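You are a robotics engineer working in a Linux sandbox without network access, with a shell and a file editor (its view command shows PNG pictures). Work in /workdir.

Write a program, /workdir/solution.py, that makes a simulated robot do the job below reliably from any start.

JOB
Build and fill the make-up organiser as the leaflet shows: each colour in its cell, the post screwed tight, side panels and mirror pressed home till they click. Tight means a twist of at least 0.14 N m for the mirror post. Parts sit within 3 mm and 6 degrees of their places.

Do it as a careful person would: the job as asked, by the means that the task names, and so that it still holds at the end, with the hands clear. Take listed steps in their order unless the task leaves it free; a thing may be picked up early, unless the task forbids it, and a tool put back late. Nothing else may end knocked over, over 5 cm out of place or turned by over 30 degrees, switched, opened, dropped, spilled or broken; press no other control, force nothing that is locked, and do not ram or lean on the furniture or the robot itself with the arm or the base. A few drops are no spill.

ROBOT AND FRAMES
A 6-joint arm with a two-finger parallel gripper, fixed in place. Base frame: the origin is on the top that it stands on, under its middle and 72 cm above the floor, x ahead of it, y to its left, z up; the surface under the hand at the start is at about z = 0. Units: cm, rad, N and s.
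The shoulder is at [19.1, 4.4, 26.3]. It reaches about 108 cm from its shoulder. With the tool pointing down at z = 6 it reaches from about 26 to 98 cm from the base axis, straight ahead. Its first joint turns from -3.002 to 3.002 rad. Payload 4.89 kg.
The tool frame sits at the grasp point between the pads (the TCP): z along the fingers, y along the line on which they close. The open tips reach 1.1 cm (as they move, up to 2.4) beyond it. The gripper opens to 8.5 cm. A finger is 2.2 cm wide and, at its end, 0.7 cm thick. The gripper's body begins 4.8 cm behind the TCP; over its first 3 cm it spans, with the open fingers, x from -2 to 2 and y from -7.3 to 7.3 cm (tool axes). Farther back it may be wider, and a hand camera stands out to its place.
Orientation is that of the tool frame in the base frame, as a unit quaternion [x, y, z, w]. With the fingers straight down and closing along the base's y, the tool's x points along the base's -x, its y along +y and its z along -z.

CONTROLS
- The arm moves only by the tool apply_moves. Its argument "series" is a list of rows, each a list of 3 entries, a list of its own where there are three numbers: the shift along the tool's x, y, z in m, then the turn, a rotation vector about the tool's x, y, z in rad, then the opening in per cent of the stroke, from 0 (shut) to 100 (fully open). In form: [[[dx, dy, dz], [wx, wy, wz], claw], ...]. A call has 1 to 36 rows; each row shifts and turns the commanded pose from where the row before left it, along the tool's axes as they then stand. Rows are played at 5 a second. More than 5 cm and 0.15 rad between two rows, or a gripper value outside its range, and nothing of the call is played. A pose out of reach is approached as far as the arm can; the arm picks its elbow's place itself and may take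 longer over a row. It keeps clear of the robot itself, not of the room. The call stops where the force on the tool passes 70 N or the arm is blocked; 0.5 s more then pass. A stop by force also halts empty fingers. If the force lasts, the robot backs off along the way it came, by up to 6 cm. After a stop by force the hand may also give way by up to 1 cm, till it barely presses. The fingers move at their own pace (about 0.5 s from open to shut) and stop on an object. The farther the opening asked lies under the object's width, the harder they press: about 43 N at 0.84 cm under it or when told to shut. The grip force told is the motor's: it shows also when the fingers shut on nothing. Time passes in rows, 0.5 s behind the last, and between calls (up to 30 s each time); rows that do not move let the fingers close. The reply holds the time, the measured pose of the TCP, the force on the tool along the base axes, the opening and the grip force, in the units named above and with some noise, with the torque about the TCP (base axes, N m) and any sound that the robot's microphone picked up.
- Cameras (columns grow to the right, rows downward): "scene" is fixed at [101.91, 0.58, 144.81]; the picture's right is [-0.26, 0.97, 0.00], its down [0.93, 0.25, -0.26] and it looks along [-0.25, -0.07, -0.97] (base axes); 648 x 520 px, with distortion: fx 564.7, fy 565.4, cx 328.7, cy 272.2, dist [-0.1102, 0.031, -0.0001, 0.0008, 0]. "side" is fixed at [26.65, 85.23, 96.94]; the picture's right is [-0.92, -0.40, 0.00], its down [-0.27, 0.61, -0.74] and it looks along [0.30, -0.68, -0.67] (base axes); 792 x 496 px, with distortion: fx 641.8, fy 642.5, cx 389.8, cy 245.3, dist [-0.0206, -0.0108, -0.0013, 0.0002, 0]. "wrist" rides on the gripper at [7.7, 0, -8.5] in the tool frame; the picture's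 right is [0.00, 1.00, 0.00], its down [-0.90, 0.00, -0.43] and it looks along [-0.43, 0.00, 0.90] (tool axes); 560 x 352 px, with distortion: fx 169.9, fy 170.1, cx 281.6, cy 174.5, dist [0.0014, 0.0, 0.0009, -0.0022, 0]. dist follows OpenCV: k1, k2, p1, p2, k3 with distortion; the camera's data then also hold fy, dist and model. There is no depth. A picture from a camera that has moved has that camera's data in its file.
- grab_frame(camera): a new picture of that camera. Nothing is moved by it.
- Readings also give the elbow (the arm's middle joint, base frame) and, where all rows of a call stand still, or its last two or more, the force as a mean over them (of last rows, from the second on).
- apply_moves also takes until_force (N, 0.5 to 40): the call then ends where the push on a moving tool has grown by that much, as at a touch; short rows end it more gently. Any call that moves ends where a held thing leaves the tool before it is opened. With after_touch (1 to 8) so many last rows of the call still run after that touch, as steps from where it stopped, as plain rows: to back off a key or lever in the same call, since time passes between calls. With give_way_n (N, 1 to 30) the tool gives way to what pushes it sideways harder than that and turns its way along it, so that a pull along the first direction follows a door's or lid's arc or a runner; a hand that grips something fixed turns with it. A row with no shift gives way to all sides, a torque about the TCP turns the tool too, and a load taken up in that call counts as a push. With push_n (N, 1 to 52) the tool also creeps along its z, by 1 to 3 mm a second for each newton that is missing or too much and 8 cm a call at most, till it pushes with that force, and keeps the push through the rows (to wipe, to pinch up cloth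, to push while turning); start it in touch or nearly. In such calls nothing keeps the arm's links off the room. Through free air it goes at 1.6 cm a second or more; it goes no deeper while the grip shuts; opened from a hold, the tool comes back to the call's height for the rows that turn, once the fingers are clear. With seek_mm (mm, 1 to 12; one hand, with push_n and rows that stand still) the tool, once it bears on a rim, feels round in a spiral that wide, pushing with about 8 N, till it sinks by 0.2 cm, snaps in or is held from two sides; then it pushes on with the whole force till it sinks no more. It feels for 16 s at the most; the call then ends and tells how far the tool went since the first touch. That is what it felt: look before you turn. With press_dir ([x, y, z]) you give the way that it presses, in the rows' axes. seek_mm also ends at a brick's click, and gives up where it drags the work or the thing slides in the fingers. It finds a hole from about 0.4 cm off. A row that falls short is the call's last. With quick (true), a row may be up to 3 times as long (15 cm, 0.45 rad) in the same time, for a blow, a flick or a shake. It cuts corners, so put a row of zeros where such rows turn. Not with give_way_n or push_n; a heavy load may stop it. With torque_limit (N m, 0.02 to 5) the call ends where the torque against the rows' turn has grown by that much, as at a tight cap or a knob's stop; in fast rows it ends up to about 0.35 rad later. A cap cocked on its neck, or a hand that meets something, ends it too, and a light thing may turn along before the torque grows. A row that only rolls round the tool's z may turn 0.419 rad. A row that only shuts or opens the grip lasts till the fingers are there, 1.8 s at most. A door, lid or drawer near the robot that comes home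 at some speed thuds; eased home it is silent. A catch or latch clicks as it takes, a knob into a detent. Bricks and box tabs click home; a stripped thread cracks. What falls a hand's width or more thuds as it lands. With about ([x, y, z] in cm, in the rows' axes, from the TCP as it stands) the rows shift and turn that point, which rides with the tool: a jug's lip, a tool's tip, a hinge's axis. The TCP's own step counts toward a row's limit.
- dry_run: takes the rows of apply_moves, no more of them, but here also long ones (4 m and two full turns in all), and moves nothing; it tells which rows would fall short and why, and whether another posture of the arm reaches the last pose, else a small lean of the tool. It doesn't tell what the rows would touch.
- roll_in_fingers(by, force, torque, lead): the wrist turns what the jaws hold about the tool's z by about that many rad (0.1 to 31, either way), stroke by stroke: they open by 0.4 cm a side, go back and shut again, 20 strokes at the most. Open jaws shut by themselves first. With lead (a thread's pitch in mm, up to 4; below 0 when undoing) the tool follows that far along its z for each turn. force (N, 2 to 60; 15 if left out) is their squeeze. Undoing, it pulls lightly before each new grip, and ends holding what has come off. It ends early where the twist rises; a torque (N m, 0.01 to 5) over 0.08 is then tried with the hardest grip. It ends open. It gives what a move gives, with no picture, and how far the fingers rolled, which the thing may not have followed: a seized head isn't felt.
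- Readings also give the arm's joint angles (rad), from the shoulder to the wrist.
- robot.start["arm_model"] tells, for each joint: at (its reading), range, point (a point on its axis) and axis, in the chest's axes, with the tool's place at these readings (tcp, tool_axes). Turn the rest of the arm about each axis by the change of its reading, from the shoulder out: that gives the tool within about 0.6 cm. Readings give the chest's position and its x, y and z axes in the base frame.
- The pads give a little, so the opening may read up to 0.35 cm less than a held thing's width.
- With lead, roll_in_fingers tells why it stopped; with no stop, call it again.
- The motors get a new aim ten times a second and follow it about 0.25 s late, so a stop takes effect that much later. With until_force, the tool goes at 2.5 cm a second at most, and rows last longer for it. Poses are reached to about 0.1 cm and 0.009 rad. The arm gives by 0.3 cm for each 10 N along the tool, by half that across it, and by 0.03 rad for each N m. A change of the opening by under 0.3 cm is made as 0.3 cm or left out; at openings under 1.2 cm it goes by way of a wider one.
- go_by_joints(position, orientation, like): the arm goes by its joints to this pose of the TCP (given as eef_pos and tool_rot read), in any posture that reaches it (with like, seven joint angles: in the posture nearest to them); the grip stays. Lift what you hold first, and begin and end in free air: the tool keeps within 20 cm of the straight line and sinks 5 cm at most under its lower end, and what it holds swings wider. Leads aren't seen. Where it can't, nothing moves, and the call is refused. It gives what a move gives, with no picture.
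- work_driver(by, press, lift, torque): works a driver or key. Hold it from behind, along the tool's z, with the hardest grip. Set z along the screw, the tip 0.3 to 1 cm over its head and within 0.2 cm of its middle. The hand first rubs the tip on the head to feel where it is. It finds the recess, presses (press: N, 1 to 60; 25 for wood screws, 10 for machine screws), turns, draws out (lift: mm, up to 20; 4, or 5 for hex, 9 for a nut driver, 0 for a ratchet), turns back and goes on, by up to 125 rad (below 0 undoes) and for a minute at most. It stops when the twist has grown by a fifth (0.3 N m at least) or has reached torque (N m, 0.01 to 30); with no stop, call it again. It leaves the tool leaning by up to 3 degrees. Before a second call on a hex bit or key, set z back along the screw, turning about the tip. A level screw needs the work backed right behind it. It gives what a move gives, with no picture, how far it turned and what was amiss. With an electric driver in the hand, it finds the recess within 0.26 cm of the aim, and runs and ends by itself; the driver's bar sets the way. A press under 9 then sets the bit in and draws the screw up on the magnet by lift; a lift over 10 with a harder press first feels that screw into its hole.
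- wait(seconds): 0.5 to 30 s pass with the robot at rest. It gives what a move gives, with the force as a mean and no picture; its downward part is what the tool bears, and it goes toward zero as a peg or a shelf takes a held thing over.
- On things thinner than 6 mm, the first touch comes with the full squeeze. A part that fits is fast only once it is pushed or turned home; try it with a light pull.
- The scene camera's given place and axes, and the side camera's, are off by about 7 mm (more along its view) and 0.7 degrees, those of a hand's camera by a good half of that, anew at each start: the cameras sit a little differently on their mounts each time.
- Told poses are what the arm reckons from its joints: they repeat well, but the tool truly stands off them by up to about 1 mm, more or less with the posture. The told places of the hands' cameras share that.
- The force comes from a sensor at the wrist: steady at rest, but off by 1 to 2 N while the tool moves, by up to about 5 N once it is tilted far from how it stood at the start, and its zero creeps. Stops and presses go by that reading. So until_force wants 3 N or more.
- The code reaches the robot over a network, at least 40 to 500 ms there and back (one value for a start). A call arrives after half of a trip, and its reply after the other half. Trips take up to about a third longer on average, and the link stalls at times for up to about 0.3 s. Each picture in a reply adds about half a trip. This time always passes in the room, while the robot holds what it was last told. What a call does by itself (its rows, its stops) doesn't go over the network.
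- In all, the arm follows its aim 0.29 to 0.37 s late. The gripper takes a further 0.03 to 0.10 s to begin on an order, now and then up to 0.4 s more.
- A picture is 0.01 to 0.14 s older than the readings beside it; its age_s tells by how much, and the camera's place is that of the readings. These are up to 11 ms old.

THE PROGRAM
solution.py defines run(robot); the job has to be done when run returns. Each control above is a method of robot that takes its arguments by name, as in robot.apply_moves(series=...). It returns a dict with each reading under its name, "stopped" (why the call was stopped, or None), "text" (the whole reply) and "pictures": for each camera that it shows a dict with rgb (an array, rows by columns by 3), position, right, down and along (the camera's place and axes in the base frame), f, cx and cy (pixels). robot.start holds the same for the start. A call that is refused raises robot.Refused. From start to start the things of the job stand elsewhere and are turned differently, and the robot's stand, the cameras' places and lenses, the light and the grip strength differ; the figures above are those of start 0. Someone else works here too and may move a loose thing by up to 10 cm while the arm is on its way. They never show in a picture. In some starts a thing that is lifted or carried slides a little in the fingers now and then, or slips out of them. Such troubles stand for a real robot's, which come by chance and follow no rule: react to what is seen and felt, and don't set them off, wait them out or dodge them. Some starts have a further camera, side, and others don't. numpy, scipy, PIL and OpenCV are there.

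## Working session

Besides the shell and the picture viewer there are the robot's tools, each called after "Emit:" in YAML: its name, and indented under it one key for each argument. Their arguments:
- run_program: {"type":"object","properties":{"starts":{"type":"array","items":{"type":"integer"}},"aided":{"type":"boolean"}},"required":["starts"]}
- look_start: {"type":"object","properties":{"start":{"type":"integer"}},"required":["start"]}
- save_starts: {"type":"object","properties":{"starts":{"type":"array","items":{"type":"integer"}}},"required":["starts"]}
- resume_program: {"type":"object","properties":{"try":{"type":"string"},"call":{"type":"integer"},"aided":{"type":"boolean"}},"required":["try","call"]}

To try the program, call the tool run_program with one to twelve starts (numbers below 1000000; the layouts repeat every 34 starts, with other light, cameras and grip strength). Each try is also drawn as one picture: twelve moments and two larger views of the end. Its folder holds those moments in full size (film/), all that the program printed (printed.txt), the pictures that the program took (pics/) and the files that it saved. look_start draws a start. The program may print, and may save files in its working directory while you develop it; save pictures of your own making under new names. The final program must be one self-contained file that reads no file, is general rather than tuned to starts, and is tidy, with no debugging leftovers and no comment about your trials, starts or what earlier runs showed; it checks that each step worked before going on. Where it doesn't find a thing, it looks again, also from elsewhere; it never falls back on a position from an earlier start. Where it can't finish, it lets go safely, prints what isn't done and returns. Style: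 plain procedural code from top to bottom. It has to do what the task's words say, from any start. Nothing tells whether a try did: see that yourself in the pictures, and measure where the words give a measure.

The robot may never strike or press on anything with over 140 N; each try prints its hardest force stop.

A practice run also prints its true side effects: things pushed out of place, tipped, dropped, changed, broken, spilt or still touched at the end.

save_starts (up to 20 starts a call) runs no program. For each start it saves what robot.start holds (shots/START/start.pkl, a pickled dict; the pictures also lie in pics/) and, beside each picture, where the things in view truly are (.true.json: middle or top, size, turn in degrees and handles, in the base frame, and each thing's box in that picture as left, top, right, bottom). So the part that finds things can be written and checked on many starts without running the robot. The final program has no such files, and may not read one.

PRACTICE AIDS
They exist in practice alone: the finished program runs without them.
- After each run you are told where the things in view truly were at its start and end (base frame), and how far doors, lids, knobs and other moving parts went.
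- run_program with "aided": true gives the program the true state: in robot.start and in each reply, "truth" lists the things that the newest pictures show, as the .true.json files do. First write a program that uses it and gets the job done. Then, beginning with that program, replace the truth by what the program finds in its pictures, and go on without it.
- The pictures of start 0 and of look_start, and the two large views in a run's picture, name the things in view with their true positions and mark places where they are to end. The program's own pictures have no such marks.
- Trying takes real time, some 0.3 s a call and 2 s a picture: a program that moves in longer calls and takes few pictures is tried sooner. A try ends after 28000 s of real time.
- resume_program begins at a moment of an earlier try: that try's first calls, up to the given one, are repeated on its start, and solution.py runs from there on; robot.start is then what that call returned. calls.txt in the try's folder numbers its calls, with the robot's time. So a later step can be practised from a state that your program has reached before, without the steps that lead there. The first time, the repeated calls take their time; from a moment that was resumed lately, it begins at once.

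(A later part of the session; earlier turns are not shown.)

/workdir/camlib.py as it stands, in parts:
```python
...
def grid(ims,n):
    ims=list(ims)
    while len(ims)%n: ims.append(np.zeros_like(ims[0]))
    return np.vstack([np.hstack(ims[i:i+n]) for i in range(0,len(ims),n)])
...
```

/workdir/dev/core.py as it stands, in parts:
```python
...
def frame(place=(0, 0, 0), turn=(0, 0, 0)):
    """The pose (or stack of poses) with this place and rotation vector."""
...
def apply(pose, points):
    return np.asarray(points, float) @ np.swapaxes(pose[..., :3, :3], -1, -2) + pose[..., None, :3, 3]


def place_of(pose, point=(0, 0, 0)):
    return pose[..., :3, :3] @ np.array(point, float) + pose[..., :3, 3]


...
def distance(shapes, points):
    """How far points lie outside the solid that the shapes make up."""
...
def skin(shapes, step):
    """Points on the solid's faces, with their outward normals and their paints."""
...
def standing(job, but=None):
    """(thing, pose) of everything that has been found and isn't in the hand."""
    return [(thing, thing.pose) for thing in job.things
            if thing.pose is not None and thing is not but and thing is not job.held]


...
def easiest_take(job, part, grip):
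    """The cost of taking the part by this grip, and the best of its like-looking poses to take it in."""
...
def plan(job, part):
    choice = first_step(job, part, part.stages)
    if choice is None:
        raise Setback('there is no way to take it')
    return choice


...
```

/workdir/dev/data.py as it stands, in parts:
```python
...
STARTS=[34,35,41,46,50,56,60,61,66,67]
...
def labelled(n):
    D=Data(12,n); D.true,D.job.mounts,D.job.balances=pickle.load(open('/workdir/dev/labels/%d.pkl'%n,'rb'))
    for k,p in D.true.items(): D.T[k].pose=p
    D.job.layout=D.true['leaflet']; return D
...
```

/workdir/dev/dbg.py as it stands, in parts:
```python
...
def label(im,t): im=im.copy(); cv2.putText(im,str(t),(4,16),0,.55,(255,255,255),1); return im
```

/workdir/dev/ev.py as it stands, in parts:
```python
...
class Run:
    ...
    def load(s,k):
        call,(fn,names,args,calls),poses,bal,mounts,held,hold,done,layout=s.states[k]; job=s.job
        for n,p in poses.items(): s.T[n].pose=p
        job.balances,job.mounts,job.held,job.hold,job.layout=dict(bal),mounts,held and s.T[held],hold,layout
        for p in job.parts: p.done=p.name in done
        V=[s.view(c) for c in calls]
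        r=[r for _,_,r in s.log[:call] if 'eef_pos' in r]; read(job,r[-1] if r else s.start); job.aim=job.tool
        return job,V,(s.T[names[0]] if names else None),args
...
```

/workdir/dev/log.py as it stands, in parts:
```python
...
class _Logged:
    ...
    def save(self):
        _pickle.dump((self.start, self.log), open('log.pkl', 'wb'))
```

View /tmp/a.png

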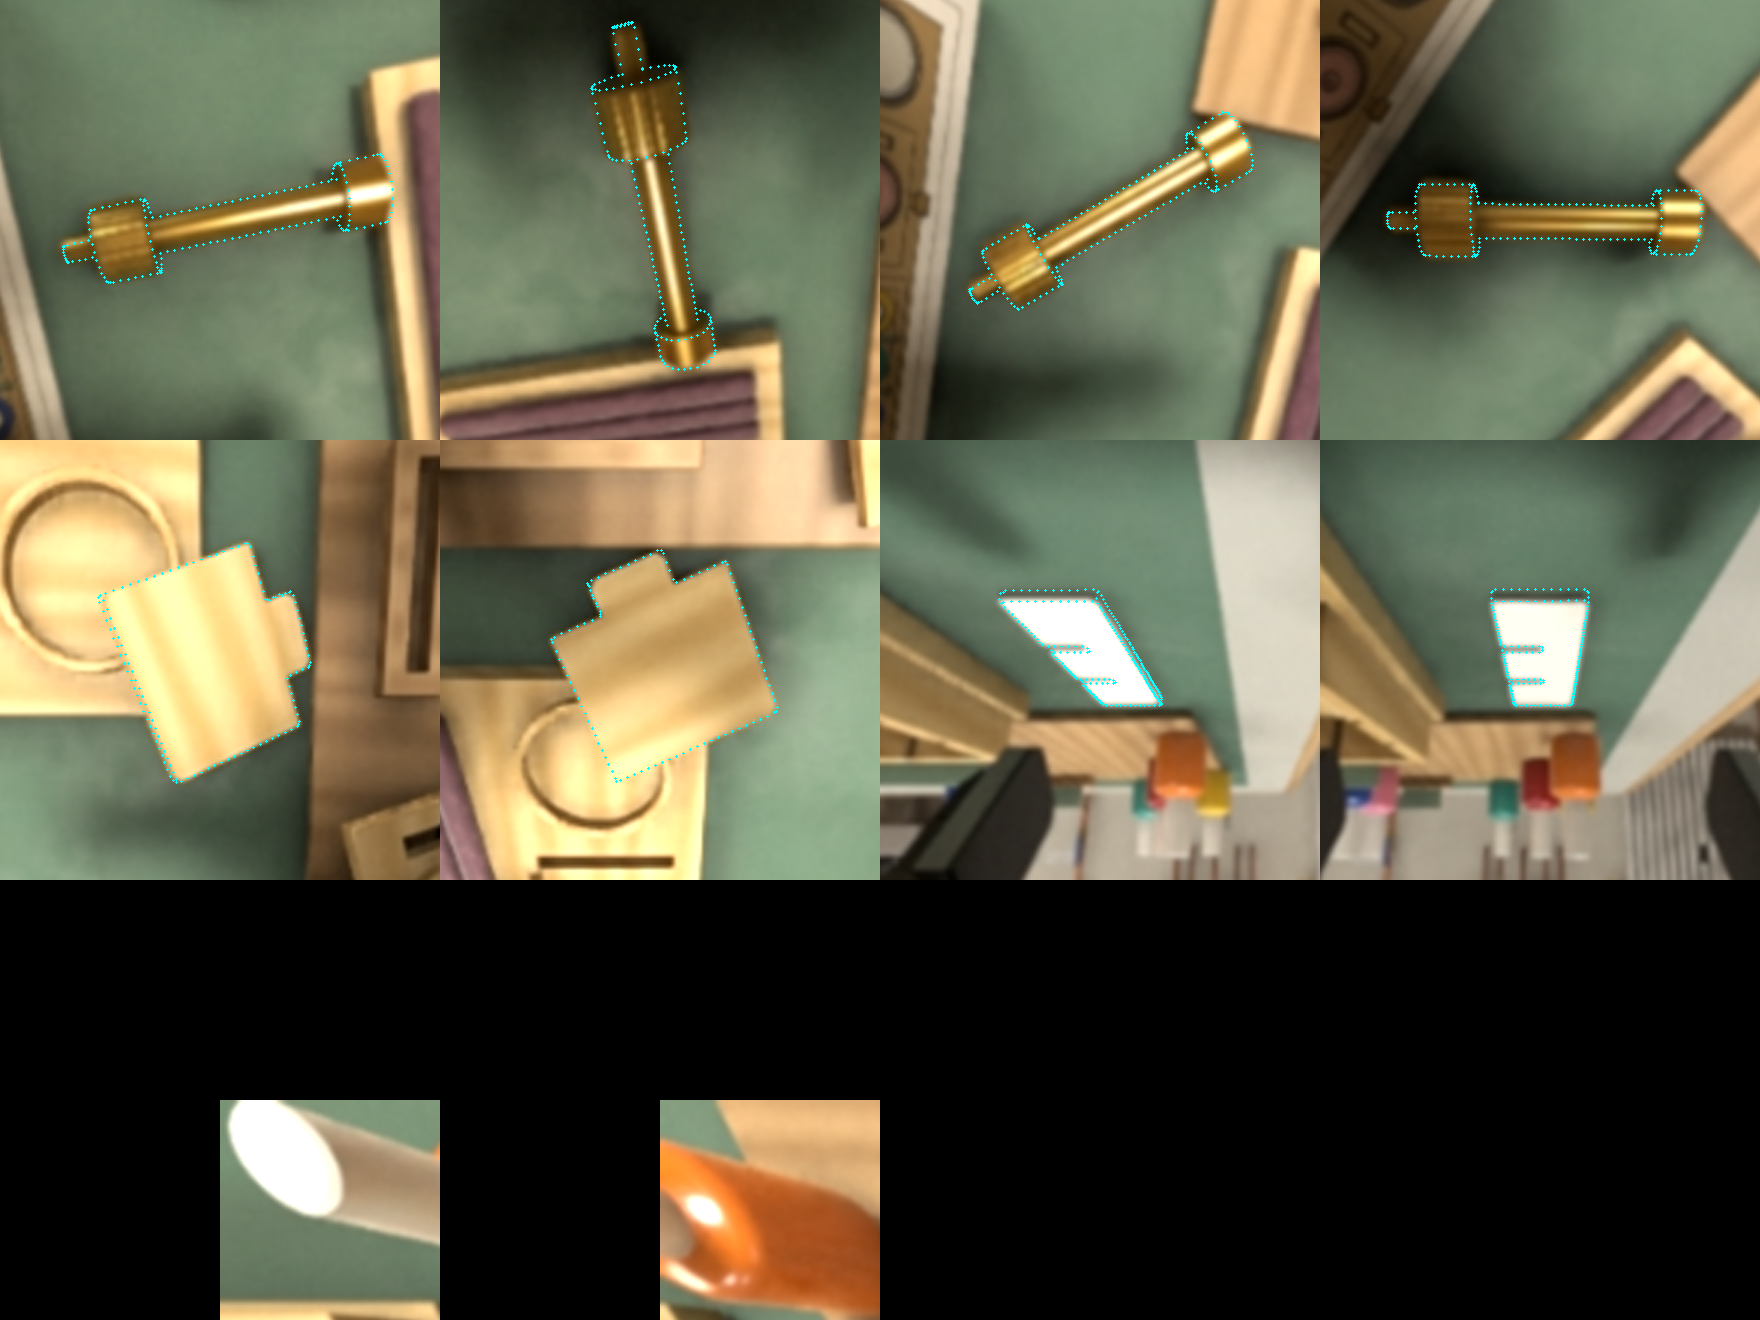

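```bash
cd /workdir/dev; cat kin.py; cat p5.py | head -40; cat data.py | head -30
```

```text
# kinematic dry run of the whole job on labelled poses (no vision, no contact)
from data import *
import multiprocessing as mp, core
class Fake:
    Refused=ValueError
    def __init__(s,job): s.job=job; s.T=job.tool.copy(); s.w=8.5; s.rows=0; s.notes=[]; s.q=job.joints.copy(); s.what=''
    def r(s,**k):
        return dict({'eef_pos':s.T[:3,3],'tool_rot':Rotation.from_matrix(s.T[:3,:3]).as_quat(),'grip_width':s.w,'joint angles':np.insert(s.q,2,0),'text':'','stopped':None,'contact_force':[0,0,0],'heard':'snap' if s.job.held and s.job.held.fastening=='click' else None},**k)
    def apply_moves(s,series,**k):
        job=s.job; P=[]
        for a,b,c in series:
            assert norm(a)<=.05 and norm(b)<=.15 and 0<=c<=100,(a,b,c)
            s.T=s.T@frame(np.array(a)*100,b); s.rows+=1; P.append(s.T)
        P=np.array(P); s.w=max(c*.085,job.grip.width if c==0 and s.taking else 0)
        q,ok=solve_joints(job.arm,P)
        if not ok.all(): s.notes.append('%s UNREACHABLE %d/%d %s'%(s.what,(~ok).sum(),len(ok),q[~ok][0].round(2)))
        if np.abs(np.diff(np.vstack([s.q,q]),axis=0)).max()>0.7: s.notes.append('%s JUMP %s'%(s.what,np.abs(np.diff(np.vstack([s.q,q]),axis=0)).max(0).round(1)))
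        s.q=q[-1]; sol=standing(job,s.part)
        g=gaps(placed(hand_balls(s.w),P),sol).min(); a=gaps(arm_balls(job.arm,q),sol).min()
        h=solid_gaps(apply(P@job.hold,job.held.points),sol).min() if job.held else 1
        if min(g,a)<0 or h<-0.3: s.notes.append('%s HIT hand %.2f arm %.2f held %.2f'%(s.what,g,a,h))
        return s.r()
    def roll_in_fingers(s,**k): s.w+=.8; return s.r(stopped='rose to the torque')
def one(n,edit=None):
    D=labelled(n); job=D.job; F=job.robot=Fake(job); F.part=None; F.taking=True
    if edit: edit(D)
    def spot(job,views,part,*a): part.known=True; part.merit=1; return True
    core.look=lambda *a:None; core.spot=spot; core.follow_base=lambda *a:True; core.missing=lambda *a:False
    core.calibrate=core.survey=lambda job:None; core.look_around=lambda *a:None; core.merit=lambda *a:1; core.slid=lambda v,t,p,*a:(p,1)
    if not hasattr(core,'plan0'): core.plan0,core.push0=core.plan,core.push_shut
    lean=lambda T: round(np.degrees(np.arccos(np.clip(-T[2,2],-1,1)))); last=[None]
    def plan(job,part):
        F.part=part; F.what=part.name; F.taking=True; c=core.plan0(job,part)
        s='%s %s cost %.2f lean %d/%d at %s'%(part.name,'final' if c.final else 'STAGE',c.cost,lean(c.pose@c.grip.pose),lean(c.goal@c.grip.pose),place_of(c.grip.pose,tip_length(c.grip.width)*Z).round(1))
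        if (c.cost>0.5 or not c.final) and s[:-20]!=last[0] : F.notes.append(s)
        last[0]=s[:-20]; return c
    def push(job,d): F.taking=False; return core.push0(job,d)
    def set_down(job,goal):
        travel(job, raised(goal @ inv(job.hold), 2.5)); feel(job, goal @ inv(job.hold), 4, 0.2); withdraw(job, job.grip.width + LEAVING, 7)
    core.set_down=set_down
    core.plan=plan; core.push_shut=push; core.print=lambda s:F.notes.append('>> '+s)
    for p in job.parts: p.known=True
    t=time.time()
    try: core.build(job)
    except Setback as e: F.notes.append('STOP %s'%e)
    out=[]
    for x in F.notes:
        if x not in out: out.append(x)
    return '== %d (%d) rows %d %.0fs\n  '%(n,n%34,F.rows,time.time()-t)+'\n  '.join(out[:25])
if __name__=='__main__':
    with mp.Pool(2) as P: print('\n'.join(P.map(one,[int(x) for x in sys.argv[1:]] or STARTS,1)))
from data import *
import ev, multiprocessing as mp
def one(n):
    D=labelled(n); job=D.job; vs=viewsets(D); out='%d'%n
    V={side:[D.view(f) for f in [x for x in vs if x[0]=='survey' and D.T[x[1]].board.side==side][0][2]] for side in (-1,1)}
    for t in job.boards+job.parts: t.pose=None
    for board in job.boards:
        find_board(job,V[board.side],board); out+=' | %s %.2f %s'%(board.name,board.merit,misplacement(board,board.pose,D.true[board.name]).round(2))
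        for p in sorted(job.parts,key=lambda p:not len(p.seats)):
            if p.board is board and len(p.seats):
                spot(job,V[board.side],p,place_of(job.layout,30*board.side*X),26)
                e=min((misplacement(p,p.pose,D.true[q.name]) for q in job.parts if q.shapes is p.shapes),key=lambda e:e[0]); out+=' %.2f%s'%(p.merit,'' if e[0]<.3 and e[1]<.08 else ' BAD %s %s'%(p.name,e.round(2)))
    return out
with mp.Pool(2) as P: print('\n'.join(P.map(one,STARTS,1)))
from dbg import *
import core, replay
STARTS=[34,35,41,46,50,56,60,61,66,67]
ORDER=['base','long divider','left short divider','right short divider','red bottle','pink bottle','orange bottle','blue bottle','teal bottle','yellow bottle','top panel','drawer','ring dish','brush cup','left side panel','right side panel']
class Data:
    def __init__(s,run,n):
        d='/workdir/runs/%03d_start%d'%(run,n); s.n=n
        s.start,s.log=pickle.load(open(d+'/log.pkl','rb'))
        s.marks=pickle.load(open(d+'/marks.pkl','rb')) if run==12 else None
        s.job=new_job(Record(start=s.start)); s.T={t.name:t for t in s.job.things}
    def view(s,call):
        job=s.job; r=[r for _,_,r in s.log[:call] if 'eef_pos' in r]; read(job,r[-1] if r else s.start); job.aim=job.tool
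        c=s.log[call-1][1]['camera']; return new_view(job,c,s.log[call-1][2]['pictures'][c])
    def frames(s,upto=None): return [i+1 for i,x in enumerate(s.log[:upto]) if x[0]=='grab_frame']
    def truths(s):
        out={}
        for r in [s.start]+[r for _,_,r in s.log]:
            for t in r.get('truth') or []:
                k=[k for k in out if k[0]==t['name'] and (norm(np.subtract(k[1],t['centre']))<1 or t['name']=='organiser base')]
                out[k[0] if k else (t['name'],tuple(t['centre']))]=t
        return list(out.values())
def labelled(n):
    D=Data(12,n); D.true,D.job.mounts,D.job.balances=pickle.load(open('/workdir/dev/labels/%d.pkl'%n,'rb'))
    for k,p in D.true.items(): D.T[k].pose=p
    D.job.layout=D.true['leaflet']; return D
def viewsets(D):
    fr=D.frames(); end=D.marks[0][1]; sv=[f for f in fr if f<=end][-6:]
    right=[sv[0],sv[1],sv[5]]; left=[sv[3],sv[4],sv[2]]; out=[]
    for p in D.job.parts: out.append(('survey',p.name,left if p.board.side<0 else right))
    for kind,call,what in D.marks[1:]:
```

```bash
cd /workdir/dev; cat > mc0.py <<'E'
# makes fallen poses by a crude settling on a height map
from data import *
import multiprocessing as mp
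def stage(n,i):
    D=labelled(n); job=D.job
    for p in job.parts[:i]: p.pose,p.done=job.base.pose@p.home,True
    return D,job,job.parts[i]
_S={}
def dense(t):
    if t.name not in _S: _S[t.name]=np.vstack([skin(t.shapes,.12)[0],t.edges[0]])
    return _S[t.name]
def one(n):
    rng=np.random.default_rng(n); out=[]
    for i in (0,1,2,3,4,5,6,7,9,10,12,13,14,15,16):
        D,job,p=stage(n,i); B=inv(job.base.pose); H=np.zeros((1400,800))
        cell=lambda q:tuple(np.moveaxis(np.clip((q[...,:2]*10+(700,400)).astype(int),0,[1399,799]),-1,0))
        for t,q in standing(job,p):
            if t.radius<25: w=apply(B@q,dense(t)); np.maximum.at(H,cell(w),w[:,2])
        H=cv2.morphologyEx(H,cv2.MORPH_CLOSE,np.ones((3,3)))
        g=rng.uniform(-1,1,(20000,3))*p.half+p.middle; com=g[distance(p.shapes,g)<0].mean(0)
        pts=np.vstack([p.edges[0],p.points])-com
        a,b=place_of(B@p.pose)[:2],p.home[:2,3]
        for k in range(6):
            xy=a+(b-a)*rng.uniform(0,1)+rng.normal(size=2)*3; xy[1]=np.clip(xy[1],-17,14)
            R=Rotation.random(random_state=rng).as_matrix(); best=1e9
            for s in np.r_[np.geomspace(.25,.004,70)]:
                st=rng.normal(size=(40,5))*s; st[0]=0
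                Rs=Rotation.from_rotvec(st[:,:3]*(1,1,.2)).as_matrix()@R; xys=xy+st[:,3:]*p.radius*.4
                w=pts@Rs.transpose(0,2,1); w[...,:2]+=xys[:,None]; z=(H[cell(w)]-w[...,2]).max(1)
                j=(z+.12*norm(xys-xy,axis=1)).argmin(); R,xy,best=Rs[j],xys[j],z[j]
            T=np.eye(4); T[:3,:3]=R; T[:3,3]=(*xy,best); out.append((n,i,job.base.pose@T@frame(-com)))
    return out
if __name__=='__main__':
    with mp.Pool(2) as P: pickle.dump(sum(P.map(one,STARTS,1),[]),open('falls.pkl','wb'))
E
cat > mc1.py <<'E'
from mc0 import *
import core, collections
def one(x):
    k,(n,i,T)=x; D,job,p=stage(n,i); p.pose=T; t=time.time(); steps=0; worst=0
    while True:
        try: c=plan(job,p)
        except Setback: return k,p.name,-1 if any(easiest_take(job,p,g)[0]<99 for g in p.grips) else -2,time.time()-t,0
        steps+=1; worst=max(worst,c.cost)
        if c.final or steps>5: return k,p.name,steps,time.time()-t,worst
        p.pose=c.goal
if __name__=='__main__':
    F=list(enumerate(pickle.load(open('falls.pkl','rb'))))
    if sys.argv[1]=='bad': bad={r[0] for r in pickle.load(open('mc.pkl','rb')) if r[2]<0}; F=[f for f in F if f[0] in bad]
    else: F=F[::int(sys.argv[1])]
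    with mp.Pool(2) as P: R=P.map(one,F,4)
    pickle.dump(R,open('mc.pkl' if sys.argv[1]!='bad' else 'mcb.pkl','wb'))
    for name in dict.fromkeys(r[1] for r in R):
        r=[x for x in R if x[1]==name]; print('%-20s'%name,sorted(collections.Counter(x[2] for x in r).items()),'t %.1f max %.0f cost %.1f'%(np.mean([x[3] for x in r]),max(x[3] for x in r),np.median([x[4] for x in r])))
E
export OMP_NUM_THREADS=1; time python mc0.py && time timeout 400 python mc1.py 3
```

```text
long divider         [(-2, 5), (2, 9), (3, 6)] t 1.7 max 5 cost 1.4
left short divider   [(-2, 5), (-1, 3), (1, 1), (2, 5), (3, 6)] t 1.8 max 3 cost 1.4
right short divider  [(-2, 5), (-1, 3), (2, 7), (3, 5)] t 1.7 max 3 cost 1.6
left side panel      [(-2, 4), (-1, 3), (2, 13)] t 0.7 max 2 cost 1.2
right side panel     [(-2, 3), (-1, 5), (2, 12)] t 0.8 max 2 cost 0.8
top panel            [(1, 12), (2, 8)] t 1.5 max 6 cost 0.6
drawer               [(-1, 2), (1, 13), (2, 5)] t 0.4 max 1 cost 0.3
red bottle           [(-2, 3), (1, 5), (2, 12)] t 1.3 max 4 cost 1.8
orange bottle        [(-2, 4), (1, 9), (2, 7)] t 0.9 max 3 cost 2.1
blue bottle          [(-2, 3), (1, 7), (2, 10)] t 1.0 max 2 cost 2.0
yellow bottle        [(-2, 5), (1, 5), (2, 10)] t 1.1 max 3 cost 1.6
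brush cup            [(-2, 2), (1, 12), (2, 6)] t 0.6 max 2 cost 1.4
ring dish            [(-2, 2), (1, 8), (2, 3), (3, 7)] t 1.7 max 4 cost 1.5
mirror post          [(-2, 4), (-1, 5), (2, 11)] t 0.5 max 1 cost 1.2
mirror               [(-2, 11), (-1, 9)] t 0.3 max 1 cost 0.0
real	1m10.789s
user	2m16.631s
sys	0m1.050s

real	4m1.546s
user	7m43.947s
sys	0m1.059s
```

```bash
cd /workdir/dev; cat > mc2.py <<'E'
from mc0 import *
F=pickle.load(open('falls.pkl','rb')); R=[r for r in pickle.load(open(sys.argv[1],'rb')) if r[2]<0 and (len(sys.argv)<3 or any(a in r[1] for a in sys.argv[2:]))]
ims=[]
for r in R[:70]:
    n,i,T=F[r[0]]; D,job,p=stage(n,i); p.pose=T; B=inv(job.base.pose); c=place_of(B@T,p.middle)
    W=[];C=[]
    for t,q in standing(job):
        if t.radius<25:
            w=apply(B@q,dense(t)); w=w[(np.abs(w-c)[:,:2]<8).all(1)]; W.append(w)
            col=cv2.applyColorMap(np.clip(w[:,2]*32,0,255).astype(np.uint8)[:,None],cv2.COLORMAP_JET)[:,0,::-1] if t is p and len(w) else np.clip(60+w[:,2:]*35,0,255)+np.zeros(3)
            C.append(col)
    W=np.vstack(W);C=np.vstack(C); o=np.argsort(W[:,2]); im=np.zeros((130,130,3),np.uint8)
    u=((W[o,:2]-c[:2])*(8,-8)+65).astype(int); im[u[:,1],u[:,0]]=C[o]
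    ims.append(label(cv2.resize(im,(182,182)),'%d %s %d'%(r[0],r[1].split()[-1][:5],r[2])))
save('/tmp/a.png',grid(ims,10))
E
python mc2.py mc.pkl divider panel drawer bottle cup dish post
```

```text
(no output)
```

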